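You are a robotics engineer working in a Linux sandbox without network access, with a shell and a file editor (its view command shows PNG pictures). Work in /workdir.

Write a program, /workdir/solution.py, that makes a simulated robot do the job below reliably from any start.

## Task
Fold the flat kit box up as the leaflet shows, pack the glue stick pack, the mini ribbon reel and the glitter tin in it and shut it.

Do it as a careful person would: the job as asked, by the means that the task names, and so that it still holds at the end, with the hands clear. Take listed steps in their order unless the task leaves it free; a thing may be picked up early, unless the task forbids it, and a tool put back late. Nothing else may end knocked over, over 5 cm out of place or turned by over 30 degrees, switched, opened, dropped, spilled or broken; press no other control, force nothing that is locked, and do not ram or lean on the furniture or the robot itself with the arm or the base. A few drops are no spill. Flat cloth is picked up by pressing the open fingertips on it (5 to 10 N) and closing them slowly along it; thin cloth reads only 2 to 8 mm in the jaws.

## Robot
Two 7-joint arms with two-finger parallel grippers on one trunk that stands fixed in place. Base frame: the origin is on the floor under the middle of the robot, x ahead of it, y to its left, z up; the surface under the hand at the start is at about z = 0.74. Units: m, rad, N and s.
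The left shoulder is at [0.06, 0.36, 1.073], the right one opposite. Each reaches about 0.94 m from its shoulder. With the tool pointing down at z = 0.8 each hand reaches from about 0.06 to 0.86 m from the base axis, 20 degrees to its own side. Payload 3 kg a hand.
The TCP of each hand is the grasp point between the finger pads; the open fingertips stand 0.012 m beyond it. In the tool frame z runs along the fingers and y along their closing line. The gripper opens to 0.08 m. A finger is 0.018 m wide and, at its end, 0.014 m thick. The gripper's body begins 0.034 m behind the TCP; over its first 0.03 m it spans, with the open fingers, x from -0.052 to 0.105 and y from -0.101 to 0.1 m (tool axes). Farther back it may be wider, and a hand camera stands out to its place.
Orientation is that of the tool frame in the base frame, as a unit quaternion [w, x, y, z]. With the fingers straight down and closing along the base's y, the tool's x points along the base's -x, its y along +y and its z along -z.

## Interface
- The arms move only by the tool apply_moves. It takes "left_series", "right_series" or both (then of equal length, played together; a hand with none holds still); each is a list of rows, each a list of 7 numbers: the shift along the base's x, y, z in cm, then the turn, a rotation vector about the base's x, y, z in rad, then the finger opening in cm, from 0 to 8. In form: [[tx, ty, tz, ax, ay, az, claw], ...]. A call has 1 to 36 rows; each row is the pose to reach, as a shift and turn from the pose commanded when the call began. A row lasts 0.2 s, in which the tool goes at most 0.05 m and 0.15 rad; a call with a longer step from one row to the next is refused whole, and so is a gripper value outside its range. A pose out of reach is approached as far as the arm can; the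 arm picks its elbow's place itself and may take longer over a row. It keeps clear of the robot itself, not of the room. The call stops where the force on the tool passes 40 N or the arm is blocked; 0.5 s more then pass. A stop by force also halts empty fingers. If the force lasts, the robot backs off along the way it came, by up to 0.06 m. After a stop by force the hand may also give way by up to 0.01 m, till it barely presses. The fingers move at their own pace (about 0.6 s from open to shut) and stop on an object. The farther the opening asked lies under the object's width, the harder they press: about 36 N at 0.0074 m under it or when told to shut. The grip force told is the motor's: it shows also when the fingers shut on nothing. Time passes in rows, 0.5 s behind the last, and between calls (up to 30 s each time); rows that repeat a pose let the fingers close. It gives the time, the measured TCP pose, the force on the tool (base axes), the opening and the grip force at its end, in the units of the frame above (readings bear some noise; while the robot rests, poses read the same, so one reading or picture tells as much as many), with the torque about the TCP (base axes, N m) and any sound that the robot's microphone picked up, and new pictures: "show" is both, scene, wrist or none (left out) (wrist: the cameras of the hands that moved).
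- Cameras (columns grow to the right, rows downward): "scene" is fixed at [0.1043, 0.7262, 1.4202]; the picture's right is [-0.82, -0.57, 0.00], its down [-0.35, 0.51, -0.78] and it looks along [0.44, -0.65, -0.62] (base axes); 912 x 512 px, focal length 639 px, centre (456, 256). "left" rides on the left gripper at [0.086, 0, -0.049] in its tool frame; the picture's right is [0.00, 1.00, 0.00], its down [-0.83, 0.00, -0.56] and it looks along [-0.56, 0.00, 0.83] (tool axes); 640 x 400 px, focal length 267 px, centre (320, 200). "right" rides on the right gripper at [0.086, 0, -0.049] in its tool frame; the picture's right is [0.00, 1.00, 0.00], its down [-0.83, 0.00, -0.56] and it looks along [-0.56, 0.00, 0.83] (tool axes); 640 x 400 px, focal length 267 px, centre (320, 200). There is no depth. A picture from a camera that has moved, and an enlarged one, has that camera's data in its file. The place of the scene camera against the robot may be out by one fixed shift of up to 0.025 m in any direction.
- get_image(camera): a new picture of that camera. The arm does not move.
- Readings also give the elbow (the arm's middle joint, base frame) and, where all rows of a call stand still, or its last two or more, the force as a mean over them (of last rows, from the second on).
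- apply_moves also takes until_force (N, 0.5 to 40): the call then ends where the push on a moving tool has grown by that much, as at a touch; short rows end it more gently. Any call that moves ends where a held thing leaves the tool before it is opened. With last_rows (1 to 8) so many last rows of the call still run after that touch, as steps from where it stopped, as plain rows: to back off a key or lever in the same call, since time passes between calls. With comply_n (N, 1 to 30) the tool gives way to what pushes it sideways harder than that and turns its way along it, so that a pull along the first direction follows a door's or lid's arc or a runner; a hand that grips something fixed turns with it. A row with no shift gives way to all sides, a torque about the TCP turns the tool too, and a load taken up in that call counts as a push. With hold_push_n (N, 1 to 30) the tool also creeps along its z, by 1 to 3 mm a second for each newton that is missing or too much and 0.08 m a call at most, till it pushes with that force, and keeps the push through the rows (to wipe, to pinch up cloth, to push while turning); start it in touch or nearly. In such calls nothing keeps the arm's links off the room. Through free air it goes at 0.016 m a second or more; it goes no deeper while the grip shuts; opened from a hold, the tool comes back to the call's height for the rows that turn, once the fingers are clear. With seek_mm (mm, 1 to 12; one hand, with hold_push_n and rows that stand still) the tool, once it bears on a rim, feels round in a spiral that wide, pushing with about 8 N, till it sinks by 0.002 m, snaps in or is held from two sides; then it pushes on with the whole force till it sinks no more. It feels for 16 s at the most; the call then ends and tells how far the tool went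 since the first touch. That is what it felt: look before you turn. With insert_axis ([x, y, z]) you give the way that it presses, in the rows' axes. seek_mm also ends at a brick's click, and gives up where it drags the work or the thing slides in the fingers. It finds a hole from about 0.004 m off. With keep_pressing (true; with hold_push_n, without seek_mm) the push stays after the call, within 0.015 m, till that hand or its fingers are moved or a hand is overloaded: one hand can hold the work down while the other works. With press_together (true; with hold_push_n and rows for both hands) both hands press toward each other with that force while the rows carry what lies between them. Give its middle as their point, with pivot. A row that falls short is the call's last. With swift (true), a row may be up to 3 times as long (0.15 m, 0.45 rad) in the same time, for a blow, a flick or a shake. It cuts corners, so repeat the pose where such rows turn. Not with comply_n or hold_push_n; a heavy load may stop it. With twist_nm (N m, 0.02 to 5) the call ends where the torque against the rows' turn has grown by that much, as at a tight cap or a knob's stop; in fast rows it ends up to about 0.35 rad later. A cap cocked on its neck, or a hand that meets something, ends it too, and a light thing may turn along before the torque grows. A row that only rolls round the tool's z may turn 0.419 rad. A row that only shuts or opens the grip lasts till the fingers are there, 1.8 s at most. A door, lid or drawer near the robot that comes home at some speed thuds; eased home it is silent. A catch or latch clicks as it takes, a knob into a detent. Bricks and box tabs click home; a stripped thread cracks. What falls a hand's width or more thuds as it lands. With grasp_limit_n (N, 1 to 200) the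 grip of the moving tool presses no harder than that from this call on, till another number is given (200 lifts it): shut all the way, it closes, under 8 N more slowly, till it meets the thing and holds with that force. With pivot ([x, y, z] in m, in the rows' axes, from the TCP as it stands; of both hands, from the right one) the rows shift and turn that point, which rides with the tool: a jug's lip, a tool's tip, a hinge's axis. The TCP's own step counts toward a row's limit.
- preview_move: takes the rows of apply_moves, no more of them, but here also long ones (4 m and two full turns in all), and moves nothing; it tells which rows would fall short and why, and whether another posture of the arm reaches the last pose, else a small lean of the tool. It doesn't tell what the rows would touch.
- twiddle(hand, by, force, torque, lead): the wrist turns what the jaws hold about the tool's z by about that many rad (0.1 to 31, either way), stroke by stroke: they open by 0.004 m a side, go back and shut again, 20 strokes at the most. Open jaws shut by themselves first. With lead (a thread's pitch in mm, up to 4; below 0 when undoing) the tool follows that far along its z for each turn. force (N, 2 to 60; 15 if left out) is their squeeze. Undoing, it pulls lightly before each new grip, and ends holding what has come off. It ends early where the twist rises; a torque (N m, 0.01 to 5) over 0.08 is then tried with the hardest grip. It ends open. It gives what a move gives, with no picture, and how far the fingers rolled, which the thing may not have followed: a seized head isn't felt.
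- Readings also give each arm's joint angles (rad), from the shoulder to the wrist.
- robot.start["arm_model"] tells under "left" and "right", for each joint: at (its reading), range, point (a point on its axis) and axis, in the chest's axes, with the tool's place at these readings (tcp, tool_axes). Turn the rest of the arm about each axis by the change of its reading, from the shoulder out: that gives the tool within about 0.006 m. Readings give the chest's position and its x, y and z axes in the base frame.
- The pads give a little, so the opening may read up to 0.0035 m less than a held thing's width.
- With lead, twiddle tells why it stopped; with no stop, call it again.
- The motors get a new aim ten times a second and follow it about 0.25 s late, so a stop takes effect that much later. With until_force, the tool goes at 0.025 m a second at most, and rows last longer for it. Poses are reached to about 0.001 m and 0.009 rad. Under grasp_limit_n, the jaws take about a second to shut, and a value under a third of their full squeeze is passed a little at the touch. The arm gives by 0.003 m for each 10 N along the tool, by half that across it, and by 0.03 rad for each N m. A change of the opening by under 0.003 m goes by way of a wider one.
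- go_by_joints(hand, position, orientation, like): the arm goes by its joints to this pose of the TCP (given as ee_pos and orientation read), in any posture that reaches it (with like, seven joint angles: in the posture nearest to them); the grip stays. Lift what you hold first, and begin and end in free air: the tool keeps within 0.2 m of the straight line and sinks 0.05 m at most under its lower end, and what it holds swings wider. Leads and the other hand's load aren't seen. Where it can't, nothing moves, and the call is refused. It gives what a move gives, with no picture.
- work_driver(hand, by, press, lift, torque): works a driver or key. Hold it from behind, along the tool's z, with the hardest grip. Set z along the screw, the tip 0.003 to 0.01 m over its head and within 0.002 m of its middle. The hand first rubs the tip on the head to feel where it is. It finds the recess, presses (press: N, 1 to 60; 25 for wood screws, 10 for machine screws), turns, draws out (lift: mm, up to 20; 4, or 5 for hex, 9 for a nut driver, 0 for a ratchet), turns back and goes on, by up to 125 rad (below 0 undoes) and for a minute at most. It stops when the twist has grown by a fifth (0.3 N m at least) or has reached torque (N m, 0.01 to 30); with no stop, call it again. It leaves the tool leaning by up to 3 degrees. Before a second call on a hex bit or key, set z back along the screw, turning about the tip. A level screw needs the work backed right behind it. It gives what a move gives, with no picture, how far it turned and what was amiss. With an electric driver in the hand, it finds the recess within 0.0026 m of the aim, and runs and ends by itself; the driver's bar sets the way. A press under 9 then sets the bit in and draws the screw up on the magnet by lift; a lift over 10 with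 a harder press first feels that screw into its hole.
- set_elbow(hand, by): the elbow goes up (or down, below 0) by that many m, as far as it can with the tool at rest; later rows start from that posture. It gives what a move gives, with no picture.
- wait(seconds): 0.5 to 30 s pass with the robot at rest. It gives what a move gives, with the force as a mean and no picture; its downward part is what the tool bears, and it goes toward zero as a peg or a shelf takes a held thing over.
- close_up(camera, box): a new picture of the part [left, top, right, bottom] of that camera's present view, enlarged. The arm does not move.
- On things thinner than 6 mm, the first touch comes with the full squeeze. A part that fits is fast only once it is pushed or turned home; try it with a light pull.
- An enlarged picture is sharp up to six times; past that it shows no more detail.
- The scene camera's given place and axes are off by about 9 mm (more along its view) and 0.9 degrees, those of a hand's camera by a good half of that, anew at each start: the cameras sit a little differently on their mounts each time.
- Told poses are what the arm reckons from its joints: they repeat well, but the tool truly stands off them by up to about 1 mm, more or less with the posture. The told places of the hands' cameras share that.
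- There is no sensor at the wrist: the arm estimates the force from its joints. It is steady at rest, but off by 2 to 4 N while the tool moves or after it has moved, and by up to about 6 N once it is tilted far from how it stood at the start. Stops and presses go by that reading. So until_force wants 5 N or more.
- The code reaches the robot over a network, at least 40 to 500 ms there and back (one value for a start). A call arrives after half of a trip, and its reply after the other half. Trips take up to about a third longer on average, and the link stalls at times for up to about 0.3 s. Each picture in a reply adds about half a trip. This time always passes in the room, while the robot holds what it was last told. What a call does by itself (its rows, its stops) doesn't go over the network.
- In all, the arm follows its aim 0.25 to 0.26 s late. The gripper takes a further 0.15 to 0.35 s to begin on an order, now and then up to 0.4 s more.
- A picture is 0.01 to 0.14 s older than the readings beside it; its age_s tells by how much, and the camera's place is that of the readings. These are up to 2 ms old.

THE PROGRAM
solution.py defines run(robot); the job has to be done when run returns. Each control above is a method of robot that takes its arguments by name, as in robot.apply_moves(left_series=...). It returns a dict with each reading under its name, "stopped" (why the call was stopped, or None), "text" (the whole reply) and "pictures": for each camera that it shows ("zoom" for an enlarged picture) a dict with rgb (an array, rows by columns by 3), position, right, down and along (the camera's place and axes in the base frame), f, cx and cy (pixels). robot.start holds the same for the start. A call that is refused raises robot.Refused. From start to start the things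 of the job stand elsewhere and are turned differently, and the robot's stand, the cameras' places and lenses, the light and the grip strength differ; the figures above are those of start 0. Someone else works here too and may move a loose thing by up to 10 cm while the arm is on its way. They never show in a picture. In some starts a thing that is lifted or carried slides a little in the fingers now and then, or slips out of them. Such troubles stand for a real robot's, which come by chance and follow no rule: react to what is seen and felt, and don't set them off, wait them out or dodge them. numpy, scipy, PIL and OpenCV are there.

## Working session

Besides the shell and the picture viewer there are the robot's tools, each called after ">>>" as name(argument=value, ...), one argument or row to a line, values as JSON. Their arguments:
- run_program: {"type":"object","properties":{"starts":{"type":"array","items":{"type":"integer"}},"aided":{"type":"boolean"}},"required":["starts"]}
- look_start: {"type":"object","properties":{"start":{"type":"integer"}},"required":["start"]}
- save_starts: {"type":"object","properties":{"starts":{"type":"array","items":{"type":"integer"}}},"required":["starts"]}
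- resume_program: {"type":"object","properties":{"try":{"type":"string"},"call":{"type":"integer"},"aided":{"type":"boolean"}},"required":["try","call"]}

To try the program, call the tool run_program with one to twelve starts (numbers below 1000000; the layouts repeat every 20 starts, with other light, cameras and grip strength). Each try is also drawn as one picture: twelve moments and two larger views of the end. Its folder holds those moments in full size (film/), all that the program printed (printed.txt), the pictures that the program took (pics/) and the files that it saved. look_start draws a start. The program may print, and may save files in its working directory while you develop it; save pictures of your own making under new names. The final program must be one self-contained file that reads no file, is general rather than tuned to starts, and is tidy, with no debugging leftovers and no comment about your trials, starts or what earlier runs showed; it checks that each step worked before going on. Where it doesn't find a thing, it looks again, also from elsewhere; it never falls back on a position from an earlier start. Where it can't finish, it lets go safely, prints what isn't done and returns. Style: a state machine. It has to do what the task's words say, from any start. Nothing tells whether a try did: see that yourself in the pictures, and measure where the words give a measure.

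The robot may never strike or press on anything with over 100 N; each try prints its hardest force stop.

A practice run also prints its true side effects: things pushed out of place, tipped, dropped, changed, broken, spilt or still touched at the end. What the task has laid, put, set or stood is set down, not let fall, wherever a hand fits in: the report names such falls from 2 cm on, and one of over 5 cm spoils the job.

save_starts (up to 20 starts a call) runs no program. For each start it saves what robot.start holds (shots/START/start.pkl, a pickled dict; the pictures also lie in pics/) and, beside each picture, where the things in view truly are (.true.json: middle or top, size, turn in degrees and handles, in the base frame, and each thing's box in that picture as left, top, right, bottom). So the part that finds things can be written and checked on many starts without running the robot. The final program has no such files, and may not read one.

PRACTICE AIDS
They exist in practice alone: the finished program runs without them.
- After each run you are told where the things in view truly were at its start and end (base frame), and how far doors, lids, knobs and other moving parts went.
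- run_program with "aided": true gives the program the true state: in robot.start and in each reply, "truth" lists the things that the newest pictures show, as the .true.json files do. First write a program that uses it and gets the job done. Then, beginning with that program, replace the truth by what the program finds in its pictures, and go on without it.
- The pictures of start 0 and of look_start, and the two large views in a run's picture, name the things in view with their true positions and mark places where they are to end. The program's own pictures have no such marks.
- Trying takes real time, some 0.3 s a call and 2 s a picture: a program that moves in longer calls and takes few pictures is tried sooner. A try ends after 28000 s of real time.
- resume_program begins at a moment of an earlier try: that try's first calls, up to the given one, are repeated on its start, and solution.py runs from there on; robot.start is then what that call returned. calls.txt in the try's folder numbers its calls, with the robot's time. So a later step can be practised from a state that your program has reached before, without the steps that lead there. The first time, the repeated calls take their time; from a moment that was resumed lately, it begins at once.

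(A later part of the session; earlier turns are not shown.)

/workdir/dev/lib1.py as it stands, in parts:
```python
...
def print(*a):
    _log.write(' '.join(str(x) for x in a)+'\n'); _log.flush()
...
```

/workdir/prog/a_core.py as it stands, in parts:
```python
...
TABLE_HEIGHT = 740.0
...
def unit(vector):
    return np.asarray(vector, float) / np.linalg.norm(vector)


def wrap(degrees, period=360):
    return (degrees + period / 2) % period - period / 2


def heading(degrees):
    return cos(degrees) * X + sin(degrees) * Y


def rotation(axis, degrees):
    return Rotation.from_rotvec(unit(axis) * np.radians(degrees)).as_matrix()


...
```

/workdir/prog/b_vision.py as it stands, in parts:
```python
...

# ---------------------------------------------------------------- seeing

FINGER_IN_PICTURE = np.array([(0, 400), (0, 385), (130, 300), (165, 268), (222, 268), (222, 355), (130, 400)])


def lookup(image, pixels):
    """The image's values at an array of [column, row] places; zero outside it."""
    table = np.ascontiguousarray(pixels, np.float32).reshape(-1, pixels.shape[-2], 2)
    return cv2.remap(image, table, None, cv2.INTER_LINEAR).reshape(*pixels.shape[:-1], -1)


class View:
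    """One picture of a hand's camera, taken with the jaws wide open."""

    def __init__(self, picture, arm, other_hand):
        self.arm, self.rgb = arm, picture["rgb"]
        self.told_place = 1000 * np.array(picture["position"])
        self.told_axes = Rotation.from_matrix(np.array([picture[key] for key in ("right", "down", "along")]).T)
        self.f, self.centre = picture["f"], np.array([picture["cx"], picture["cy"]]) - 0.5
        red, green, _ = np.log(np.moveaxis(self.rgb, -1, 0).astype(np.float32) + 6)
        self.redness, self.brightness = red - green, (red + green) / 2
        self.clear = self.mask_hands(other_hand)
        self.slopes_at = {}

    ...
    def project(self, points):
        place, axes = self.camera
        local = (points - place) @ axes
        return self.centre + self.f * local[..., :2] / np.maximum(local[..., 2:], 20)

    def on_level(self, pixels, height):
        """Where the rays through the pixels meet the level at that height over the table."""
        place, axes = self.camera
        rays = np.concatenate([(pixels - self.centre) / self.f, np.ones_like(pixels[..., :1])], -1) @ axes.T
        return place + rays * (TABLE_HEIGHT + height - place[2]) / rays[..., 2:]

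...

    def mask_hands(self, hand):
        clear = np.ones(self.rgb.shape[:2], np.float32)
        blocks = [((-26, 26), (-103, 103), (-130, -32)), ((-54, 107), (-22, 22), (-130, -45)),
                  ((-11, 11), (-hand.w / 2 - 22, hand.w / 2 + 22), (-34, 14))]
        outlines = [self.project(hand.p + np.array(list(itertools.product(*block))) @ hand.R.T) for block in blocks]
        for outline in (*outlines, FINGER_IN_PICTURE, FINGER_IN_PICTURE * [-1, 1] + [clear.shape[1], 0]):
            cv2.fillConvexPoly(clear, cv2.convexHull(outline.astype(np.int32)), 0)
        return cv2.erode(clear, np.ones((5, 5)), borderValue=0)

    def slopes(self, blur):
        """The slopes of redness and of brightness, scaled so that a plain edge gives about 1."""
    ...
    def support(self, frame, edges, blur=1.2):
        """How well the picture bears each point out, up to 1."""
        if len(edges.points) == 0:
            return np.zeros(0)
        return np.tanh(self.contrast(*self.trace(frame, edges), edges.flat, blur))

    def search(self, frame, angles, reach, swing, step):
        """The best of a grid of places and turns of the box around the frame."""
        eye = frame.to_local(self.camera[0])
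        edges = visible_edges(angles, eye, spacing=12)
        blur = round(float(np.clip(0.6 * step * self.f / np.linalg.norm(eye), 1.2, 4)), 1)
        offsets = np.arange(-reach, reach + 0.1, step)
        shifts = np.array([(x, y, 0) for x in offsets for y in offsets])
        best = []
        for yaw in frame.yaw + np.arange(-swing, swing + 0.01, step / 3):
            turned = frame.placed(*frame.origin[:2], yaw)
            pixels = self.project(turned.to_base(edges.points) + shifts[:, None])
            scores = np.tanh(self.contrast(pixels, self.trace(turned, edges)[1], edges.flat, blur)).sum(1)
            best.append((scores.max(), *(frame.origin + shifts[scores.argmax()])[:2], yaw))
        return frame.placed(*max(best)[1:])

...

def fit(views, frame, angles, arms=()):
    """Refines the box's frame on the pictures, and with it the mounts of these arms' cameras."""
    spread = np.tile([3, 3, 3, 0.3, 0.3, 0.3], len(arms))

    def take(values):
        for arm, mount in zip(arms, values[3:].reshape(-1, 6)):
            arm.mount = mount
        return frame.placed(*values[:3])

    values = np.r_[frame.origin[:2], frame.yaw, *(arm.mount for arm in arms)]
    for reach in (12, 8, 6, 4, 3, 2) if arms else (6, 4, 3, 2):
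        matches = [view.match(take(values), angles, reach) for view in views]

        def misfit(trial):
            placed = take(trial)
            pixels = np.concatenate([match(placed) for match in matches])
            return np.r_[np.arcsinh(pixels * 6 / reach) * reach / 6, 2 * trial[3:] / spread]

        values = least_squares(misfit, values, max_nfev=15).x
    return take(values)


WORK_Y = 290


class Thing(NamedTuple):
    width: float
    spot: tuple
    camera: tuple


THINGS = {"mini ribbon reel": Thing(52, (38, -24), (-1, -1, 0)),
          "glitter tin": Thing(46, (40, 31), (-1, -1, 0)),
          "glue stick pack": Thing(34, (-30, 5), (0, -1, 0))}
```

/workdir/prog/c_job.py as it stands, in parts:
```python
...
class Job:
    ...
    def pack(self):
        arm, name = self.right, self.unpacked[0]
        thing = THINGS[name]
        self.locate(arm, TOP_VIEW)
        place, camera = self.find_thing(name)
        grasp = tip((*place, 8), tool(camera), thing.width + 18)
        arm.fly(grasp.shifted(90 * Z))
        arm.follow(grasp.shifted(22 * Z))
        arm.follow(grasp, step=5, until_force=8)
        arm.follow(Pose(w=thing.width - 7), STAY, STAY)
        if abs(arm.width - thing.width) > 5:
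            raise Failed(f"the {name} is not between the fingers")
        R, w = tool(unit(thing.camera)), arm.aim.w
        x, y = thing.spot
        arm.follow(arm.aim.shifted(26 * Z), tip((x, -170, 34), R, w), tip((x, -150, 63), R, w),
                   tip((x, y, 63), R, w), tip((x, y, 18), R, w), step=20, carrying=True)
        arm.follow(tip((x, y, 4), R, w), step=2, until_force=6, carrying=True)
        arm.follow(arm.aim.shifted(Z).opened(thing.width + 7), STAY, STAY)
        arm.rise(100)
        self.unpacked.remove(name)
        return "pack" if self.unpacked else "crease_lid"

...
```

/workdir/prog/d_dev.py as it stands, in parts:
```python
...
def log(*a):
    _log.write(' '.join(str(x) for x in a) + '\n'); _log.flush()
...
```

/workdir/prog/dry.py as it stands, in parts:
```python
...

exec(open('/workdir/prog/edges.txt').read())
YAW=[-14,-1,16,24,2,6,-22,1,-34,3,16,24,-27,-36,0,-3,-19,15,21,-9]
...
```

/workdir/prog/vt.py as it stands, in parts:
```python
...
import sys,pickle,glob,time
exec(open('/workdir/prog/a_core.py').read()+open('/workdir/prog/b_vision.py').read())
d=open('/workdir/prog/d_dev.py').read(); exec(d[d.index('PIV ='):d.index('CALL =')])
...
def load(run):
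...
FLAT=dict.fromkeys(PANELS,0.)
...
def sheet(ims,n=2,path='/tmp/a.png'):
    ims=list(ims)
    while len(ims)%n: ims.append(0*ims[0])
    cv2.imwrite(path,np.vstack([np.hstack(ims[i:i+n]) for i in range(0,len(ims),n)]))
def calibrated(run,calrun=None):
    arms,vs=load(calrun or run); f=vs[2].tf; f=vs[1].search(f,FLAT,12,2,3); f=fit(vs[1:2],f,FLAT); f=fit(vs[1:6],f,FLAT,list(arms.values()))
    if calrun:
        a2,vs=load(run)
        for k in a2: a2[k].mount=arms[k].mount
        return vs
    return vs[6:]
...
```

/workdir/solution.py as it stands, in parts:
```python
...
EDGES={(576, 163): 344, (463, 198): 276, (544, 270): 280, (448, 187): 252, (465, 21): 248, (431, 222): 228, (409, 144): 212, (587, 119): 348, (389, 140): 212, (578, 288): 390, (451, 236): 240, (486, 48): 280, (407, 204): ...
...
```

```bash
cd /workdir; python3 - <<'E'
import json,glob,numpy as np
for s in range(20):
    T={}
    for f in glob.glob(f'shots/{s}/pics/*.true.json'):
        d=json.load(open(f)); d=d if isinstance(d,list) else d.get('things',d)
        for t in d: T[t['name']]=t
    g=lambda n:(np.array(T[n].get('centre',T[n].get('top')))[:2]*1000).round().astype(int).tolist()+[T[n].get('yaw')] if n in T else None
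    print(s,*[(n[:5],g(n)) for n in T if not n.startswith('flat kit')])
E
```

```text
0 ('glue ', [434, -227, -50.0]) ('mini ', [544, -123, -39.0]) ('glitt', [510, -203, -64.0]) ('box l', [874, 90, -77.0])
1 ('glue ', [617, -156, 163.0]) ('mini ', [581, -303, 174.0]) ('glitt', [567, -217, 149.0]) ('box l', [797, 219, -96.0]) ('order', [590, -226, 159.0]) ('purpl', [832, -255, None])
2 ('glue ', [500, -79, -89.0]) ('mini ', [651, -66, -78.0]) ('glitt', [574, -107, -103.0]) ('order', [575, -82, -93.0]) ('purpl', [832, -155, None])
3 ('glue ', [555, -166, 68.0]) ('mini ', [412, -117, 79.0]) ('glitt', [499, -110, 54.0]) ('purpl', [782, -155, None]) ('order', [488, -133, 64.0]) ('box l', [786, 303, -74.0])
4 ('glue ', [405, -395, -7.0]) ('mini ', [413, -244, 4.0]) ('glitt', [443, -326, -21.0]) ('order', [419, -321, -11.0]) ('purpl', [782, -355, None]) ('box l', [721, -16, -103.0])
5 ('glue ', [388, -273, -26.0]) ('mini ', [445, -133, -15.0]) ('glitt', [447, -220, -40.0]) ('box l', [738, 194, -100.0]) ('order', [425, -208, -30.0])
6 ('glue ', [528, -144, -172.0]) ('mini ', [558, -292, -161.0]) ('glitt', [508, -220, 174.0]) ('box l', [797, 138, -84.0]) ('order', [533, -219, -176.0]) ('purpl', [782, -255, None])
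7 ('glue ', [469, -152, -166.0]) ('mini ', [516, -296, -155.0]) ('glitt', [458, -230, -180.0]) ('order', [482, -226, -170.0])
8 ('glue ', [549, -263, 130.0]) ('mini ', [439, -368, 141.0]) ('glitt', [474, -287, 116.0]) ('order', [488, -307, 126.0])
9 ('glue ', [552, -142, -19.0]) ('mini ', [593, 4, -8.0]) ('glitt', [605, -83, -33.0]) ('order', [582, -73, -23.0]) ('purpl', [882, -155, None])
10 ('glue ', [589, -79, 83.0]) ('mini ', [438, -71, 94.0]) ('glitt', [520, -41, 69.0]) ('order', [515, -65, 79.0]) ('box l', [786, 277, -89.0])
11 ('glue ', [500, -204, 175.0]) ('mini ', [496, -355, -174.0]) ('glitt', [463, -274, 161.0]) ('order', [488, -278, 171.0])
12 ('glue ', [375, -204, -88.0]) ('mini ', [526, -188, -77.0]) ('glitt', [450, -231, -102.0]) ('order', [450, -206, -92.0]) ('box l', [737, 92, -90.0]) ('purpl', [782, -255, None])
13 ('glue ', [663, -64, -178.0]) ('mini ', [678, -214, -167.0]) ('glitt', [635, -138, 168.0]) ('order', [660, -139, 178.0])
14 ('glue ', [674, -179, 70.0]) ('mini ', [529, -135, 81.0]) ('glitt', [616, -125, 56.0]) ('order', [605, -148, 66.0])
15 ('glue ', [524, -74, 123.0]) ('mini ', [403, -165, 134.0]) ('glitt', [446, -89, 109.0]) ('purpl', [832, -255, None])
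16 ('glue ', [634, -172, 111.0]) ('mini ', [496, -235, 122.0]) ('glitt', [555, -170, 97.0]) ('order', [562, -194, 107.0])
17 ('glue ', [585, -140, 93.0]) ('mini ', [435, -158, 104.0]) ('glitt', [510, -114, 79.0]) ('order', [510, -139, 89.0])
18 ('glue ', [385, -117, -98.0]) ('mini ', [535, -129, -87.0]) ('glitt', [452, -157, -112.0]) ('order', [458, -133, -102.0])
19 ('glue ', [457, -189, 43.0]) ('mini ', [346, -86, 54.0]) ('glitt', [428, -115, 29.0]) ('box l', [734, 270, -91.0]) ('order', [409, -131, 39.0])
```

```bash
cd /workdir; cp -r prog /tmp/prog_085; python3 - <<'E'
p='/workdir/prog/b_vision.py'; s=open(p).read()
s=s[:s.index("WORK_Y = 290")].rstrip()+'\n'
s=s.replace('''

# ---------------------------------------------------------------- seeing
''','''

class Thing(NamedTuple):
    """A thing to be packed. It is gripped across its width; a round one has no length."""
    width: float
    length: float
    tint: tuple    # the weights of log red, green and blue by which it stands out
    level: float   # the height over its foot at which its outline shows
    spot: tuple    # its place in the box

    def outline(self, yaw, margin):
        if not self.length:
            return np.array([(self.width / 2 + margin) * heading(angle) for angle in range(0, 360, 15)])
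        a, b = self.length / 2, self.width / 2
        half = [(x * a, b + margin, 0) for x in np.linspace(-0.85, 0.85, 7)]
        half += [(a + margin, y * b, 0) for y in np.linspace(-0.6, 0.6, 5)]
        return np.r_[half, -np.array(half)] @ rotation(Z, yaw).T


THINGS = {"mini ribbon reel": Thing(52, 0, (0, 0, 4), 18, (38, -24)),
          "glitter tin": Thing(46, 0, (2.5, -1.7, -0.8), 9, (40, 31)),
          "glue stick pack": Thing(34, 104, (-1.5, 1.5, 0), 9, (-30, 5))}


# ---------------------------------------------------------------- seeing
''')
s=s.replace('''        self.arm, self.rgb = arm, picture["rgb"]
''','''        self.arm, self.logs = arm, np.log(picture["rgb"].astype(np.float32) + 6)
''')
s=s.replace('''        red, green, _ = np.log(np.moveaxis(self.rgb, -1, 0).astype(np.float32) + 6)
''','''        red, green, _ = np.moveaxis(self.logs, -1, 0)
''').replace("np.ones(self.rgb.shape[:2], np.float32)","np.ones(self.logs.shape[:2], np.float32)")
a=s.index("    def on_level("); b=s.index("    def mask_hands")
s=s[:a]+s[b:]
s=s.replace('''        shifts = np.array([(x, y, 0) for x in offsets for y in offsets])
        best = []
''','''        shifts, best = grid(reach, step), []
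''').replace("        offsets = np.arange(-reach, reach + 0.1, step)\n","")
s=s.replace('''class View:''','''def grid(reach, step):
    offsets = np.arange(-reach, reach + step / 2, step)
    return np.array([(x, y, 0) for x in offsets for y in offsets])


class View:''')
s=s.replace('''

def fit(views''','''
    def agreement(self, frame, angles):
        edges = self.edges(frame, angles)
        return self.support(frame, edges).sum() / max(len(edges.points), 100)

    def table_edge(self, y, limit):
        """The x at which the table's front edge shows as a long step from the dark floor."""
        xs = np.arange(170, limit, 2.0)
        pixels = self.project(np.array([[(x, y + along, TABLE_HEIGHT) for x in xs] for along in range(-400, 200, 10)]))
        return xs[np.median(lookup(self.slopes(1.5), pixels)[..., 2:] @ unit(pixels[40, -1] - pixels[40, 0]), 0).argmax()]

    def find(self, thing, around, reach):
        """The place and yaw of a thing near a point on its level, or None if it does not show there."""
        plane = cv2.GaussianBlur(self.logs @ np.float32(thing.tint), (0, 0), 1.0)
        plane = np.dstack([plane, self.clear])

        def best(centre, shifts, yaws, margin):
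            found = []
            for yaw in yaws if thing.length else [0]:
                inner, outer = (lookup(plane, self.project(centre + shifts[:, None] + thing.outline(yaw, by)))
                                for by in (-margin, margin))
                scores = np.mean(np.tanh(inner[..., 0] - outer[..., 0]) * inner[..., 1] * outer[..., 1], 1)
                near_top = scores > scores.max() - 0.02
                near_top &= np.linalg.norm(shifts - shifts[scores.argmax()], axis=1) < 2 * margin
                found.append((scores.max(), yaw, centre + shifts[near_top].mean(0)))
            return max(found, key=lambda entry: entry[0])

        score, yaw, place = best(around + thing.level * Z, grid(reach, 3), range(0, 180, 5), 5)
        _, yaw, place = best(place, grid(6, 0.5), np.arange(yaw - 5, yaw + 5.1, 0.5), 2)
        return (place - thing.level * Z, yaw, score) if score > 0.0 else None

    def clutter(self, place, width, across):
        """How many edges show where the fingers would come down on both sides of a thing."""
        aside = np.cross(across, Z)
        spots = np.array([place + 6 * Z + sign * (width / 2 + out) * across + off * aside
                          for sign in (-1, 1) for out in range(6, 28, 2) for off in range(-12, 13, 2)])
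        return np.linalg.norm(lookup(self.slopes(1.2), self.project(spots)), axis=1).mean()


def fit(views''')
open(p,'w').write(s)
p='/workdir/prog/vt.py'; s=open(p).read()
s=s.replace("v.d=d;","v.d=d; v.rgb=pic['rgb'];")
open(p,'w').write(s)
E
cat > /tmp/t5.py <<'E'
exec(open('/workdir/prog/vt.py').read()); import json
exec(open('/workdir/prog/edges.txt').read())
def test(v,T,around,reach,tag):
    o=[]
    for n,th in THINGS.items():
        r=v.find(th,np.array(around,float),reach); t=np.array(T[n]['centre'])*1000 if n in T else None
        e=np.linalg.norm((r[0]-t)[:2]) if t is not None else 999
        vis=t is not None and lookup(v.clear,v.project(t[None]))[0,0]>.5
        o.append(f"{n[:5]} {r[2]:.2f} "+(f'e{e:.0f}' if e<20 else 'FALSE' if vis else 'none')+(f" y{wrap(r[1]-T[n]['yaw'],180):.1f}" if th.length and e<20 else ''))
    print(tag,' | '.join(o))
for run in sorted(glob.glob('runs/084*'))+glob.glob('runs/07[0-3]_start13'):
    arms,vs=load(run)
    if len(vs)<2: continue
    t=time.time()
    for v in vs[:2]: test(v,v.T,(510,-180,744),300,v.tag)
    print('   edge',vs[1].table_edge(vs[1].tf.origin[1],vs[1].tf.origin[0]-60),list(EDGES.values())[int(run.split('start')[1])],'%.1f'%(time.time()-t))
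for v in calibrated('runs/085_start1','runs/084_start1'):
    if v.state in('pack','crease_lid','inspect'):
        box=abs(v.told_axes.as_matrix()[0,0])>.5
        test(v,v.T,(*v.prior.origin[:2],743) if box else (510,-180,744),75 if box else 300,v.tag)
E
python3 /tmp/t5.py
```

```text
Traceback (most recent call last):
  File "/tmp/t5.py", line 15, in <module>
    for v in vs[:2]: test(v,v.T,(510,-180,744),300,v.tag)
                     ~~~~^^^^^^^^^^^^^^^^^^^^^^^^^^^^^^^^
  File "/tmp/t5.py", line 6, in test
    r=v.find(th,np.array(around,float),reach); t=np.array(T[n]['centre'])*1000 if n in T else None
  File "<string>", line 636, in find
  File "<string>", line 628, in best
  File "<string>", line 628, in <genexpr>
  File "<string>", line 493, in lookup
cv2.error: OpenCV(4.12.0) /io/opencv/modules/imgproc/src/imgwarp.cpp:1713: error: (-215:Assertion failed) dst.cols < SHRT_MAX && dst.rows < SHRT_MAX && src.cols < SHRT_MAX && src.rows < SHRT_MAX in function 'remap'
```

```bash
cd /workdir; sed -i 's/grid(reach, 3), range(0, 180, 5), 5)/grid(reach, 4), range(0, 180, 6), 5)/' prog/b_vision.py; python3 /tmp/t5.py
```

```text
084_start1/v003 mini  0.88 e13 | glitt 0.98 e17 | glue  0.60 e18 y1.0
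084_start1/v004 mini  0.95 e9 | glitt 0.98 e11 | glue  0.66 e7 y-1.0
   edge 292.0 276 2.7
084_start14/v003 mini  0.87 e9 | glitt 0.92 e10 | glue  0.62 e11 y1.0
084_start14/v004 mini  0.91 e6 | glitt 0.79 e8 | glue  0.37 e4 y4.0
   edge 394.0 388 2.5
084_start3/v003 mini  0.88 e7 | glitt 0.99 e6 | glue  0.78 e5 y-0.5
084_start3/v004 mini  0.92 e4 | glitt 0.99 e5 | glue  0.69 e10 y-1.0
   edge 236.0 252 2.5
084_start4/v003 mini  0.83 e2 | glitt 0.97 e2 | glue  0.69 e1 y0.0
084_start4/v004 mini  0.93 e3 | glitt 0.74 e7 | glue  0.20 none
   edge 238.0 248 2.4
084_start8/v003 mini  0.92 e5 | glitt 0.97 e4 | glue  0.64 e6 y0.0
084_start8/v004 mini  0.66 none | glitt 0.98 e6 | glue  0.62 e5 y-1.0
   edge 234.0 212 2.5
084_start9/v003 mini  0.92 e8 | glitt 0.99 e7 | glue  0.76 e7 y-1.0
084_start9/v004 mini  0.89 e5 | glitt 0.88 e3 | glue  0.71 e3 y0.0
   edge 342.0 390 2.4
085_start1/v273 mini  0.55 none | glitt 0.14 none | glue  0.12 none
085_start1/v275 mini  0.92 e1 | glitt 0.99 e2 | glue  0.69 e4 y-0.5
085_start1/v287 mini  1.00 e1 | glitt 0.14 none | glue  0.11 none
085_start1/v289 mini  0.70 none | glitt 0.99 e2 | glue  0.70 e4 y0.5
085_start1/v301 mini  1.00 e1 | glitt 0.98 e2 | glue  0.21 none
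085_start1/v303 mini  0.70 none | glitt 0.29 none | glue  0.67 e4 y-0.5
085_start1/v315 mini  1.00 e1 | glitt 0.98 e2 | glue  0.74 e3 y0.0
085_start1/v347 mini  0.42 none | glitt 0.87 none | glue  0.15 none
```

```bash
cd /workdir; cat > /tmp/t6.py <<'E'
exec(open('/workdir/prog/vt.py').read())
ims=[]
for s in (9,8,1,4):
    arms,vs=load(f'runs/084_start{s}'); f=fit(vs[1:6],fit(vs[1:2],vs[1].search(vs[2].tf,FLAT,12,2,3),FLAT),FLAT,list(arms.values()))
    v=vs[1]; x=v.table_edge(f.origin[1],f.origin[0]-60); print(s,x)
    im=v.rgb[:,:,::-1].copy()
    for p in v.project(np.array([(x,y,740) for y in range(-200,500,25)])): cv2.circle(im,tuple(int(round(a)) for a in p),1,(0,255,0),-1)
    ims.append(im)
sheet(ims)
E
python3 /tmp/t6.py
```

```text
9 342.0
8 240.0
1 292.0
4 242.0
```

View /tmp/a.png

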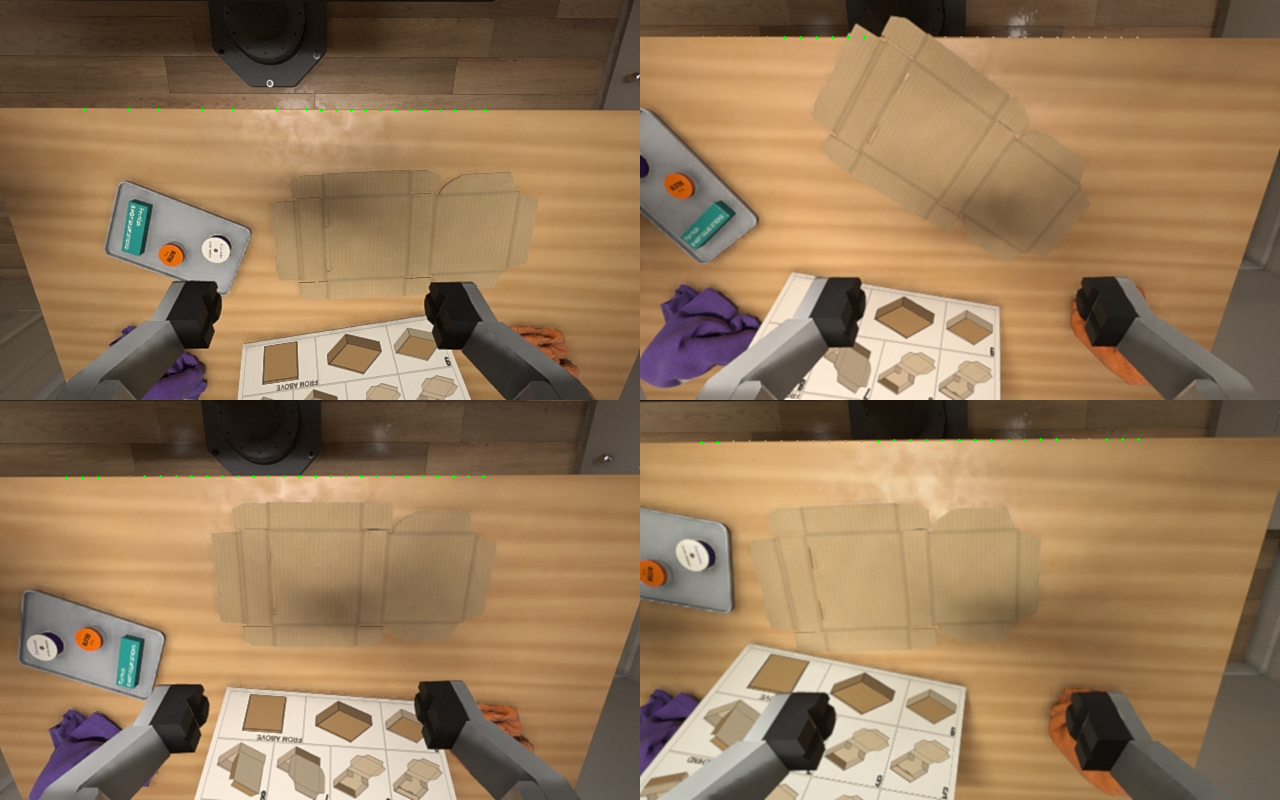

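```bash
cd /workdir; python3 - <<'E'
p='/workdir/prog/b_vision.py'; s=open(p).read()
s=s.replace('''                scores = np.mean(np.tanh(inner[..., 0] - outer[..., 0]) * inner[..., 1] * outer[..., 1], 1)
''','''                steps = np.tanh(inner[..., 0] - outer[..., 0]) * inner[..., 1] * outer[..., 1]
                scores = steps.mean(1) - steps.std(1)
''').replace("(-1.5, 1.5, 0), 9","(-2.5, 2.5, 0), 9").replace("np.arange(yaw - 5, yaw + 5.1, 0.5), 2)","np.arange(yaw - 5, yaw + 5.1, 0.5), 3)")
s=s.replace("scores > scores.max() - 0.02","scores > scores.max() - 0.04")
open(p,'w').write(s)
E
python3 /tmp/t5.py | grep -v edge
```

```text
084_start1/v003 mini  0.76 e14 | glitt 0.98 e17 | glue  0.71 e12 y0.0
084_start1/v004 mini  0.90 e9 | glitt 0.97 e11 | glue  0.55 e9 y-0.5
084_start14/v003 mini  0.78 e9 | glitt 0.83 e11 | glue  0.58 e9 y-0.5
084_start14/v004 mini  0.84 e6 | glitt 0.51 e8 | glue  0.08 FALSE
084_start3/v003 mini  0.80 e6 | glitt 0.98 e6 | glue  0.89 e6 y-1.0
084_start3/v004 mini  0.85 e4 | glitt 0.99 e5 | glue  0.70 e11 y-0.5
084_start4/v003 mini  0.77 e2 | glitt 0.96 e2 | glue  0.77 e1 y-0.5
084_start4/v004 mini  0.87 e3 | glitt 0.35 e6 | glue  0.04 none
084_start8/v003 mini  0.90 e5 | glitt 0.96 e4 | glue  0.64 e7 y0.5
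084_start8/v004 mini  0.31 none | glitt 0.97 e6 | glue  0.50 e5 y-1.0
084_start9/v003 mini  0.84 e8 | glitt 0.98 e7 | glue  0.79 e6 y-1.0
084_start9/v004 mini  0.81 e5 | glitt 0.76 e4 | glue  0.75 e2 y-0.5
085_start1/v273 mini  0.14 none | glitt 0.01 none | glue  0.01 none
085_start1/v275 mini  0.83 e1 | glitt 0.99 e2 | glue  0.76 e4 y0.0
085_start1/v287 mini  1.00 e1 | glitt 0.01 none | glue  0.01 none
085_start1/v289 mini  0.29 none | glitt 0.99 e2 | glue  0.78 e4 y0.5
085_start1/v301 mini  1.00 e1 | glitt 0.97 e2 | glue  0.01 none
085_start1/v303 mini  0.28 none | glitt 0.03 none | glue  0.69 e4 y0.0
085_start1/v315 mini  1.00 e1 | glitt 0.97 e2 | glue  0.78 e2 y-1.0
085_start1/v347 mini  0.05 none | glitt 0.83 none | glue  0.01 none
```

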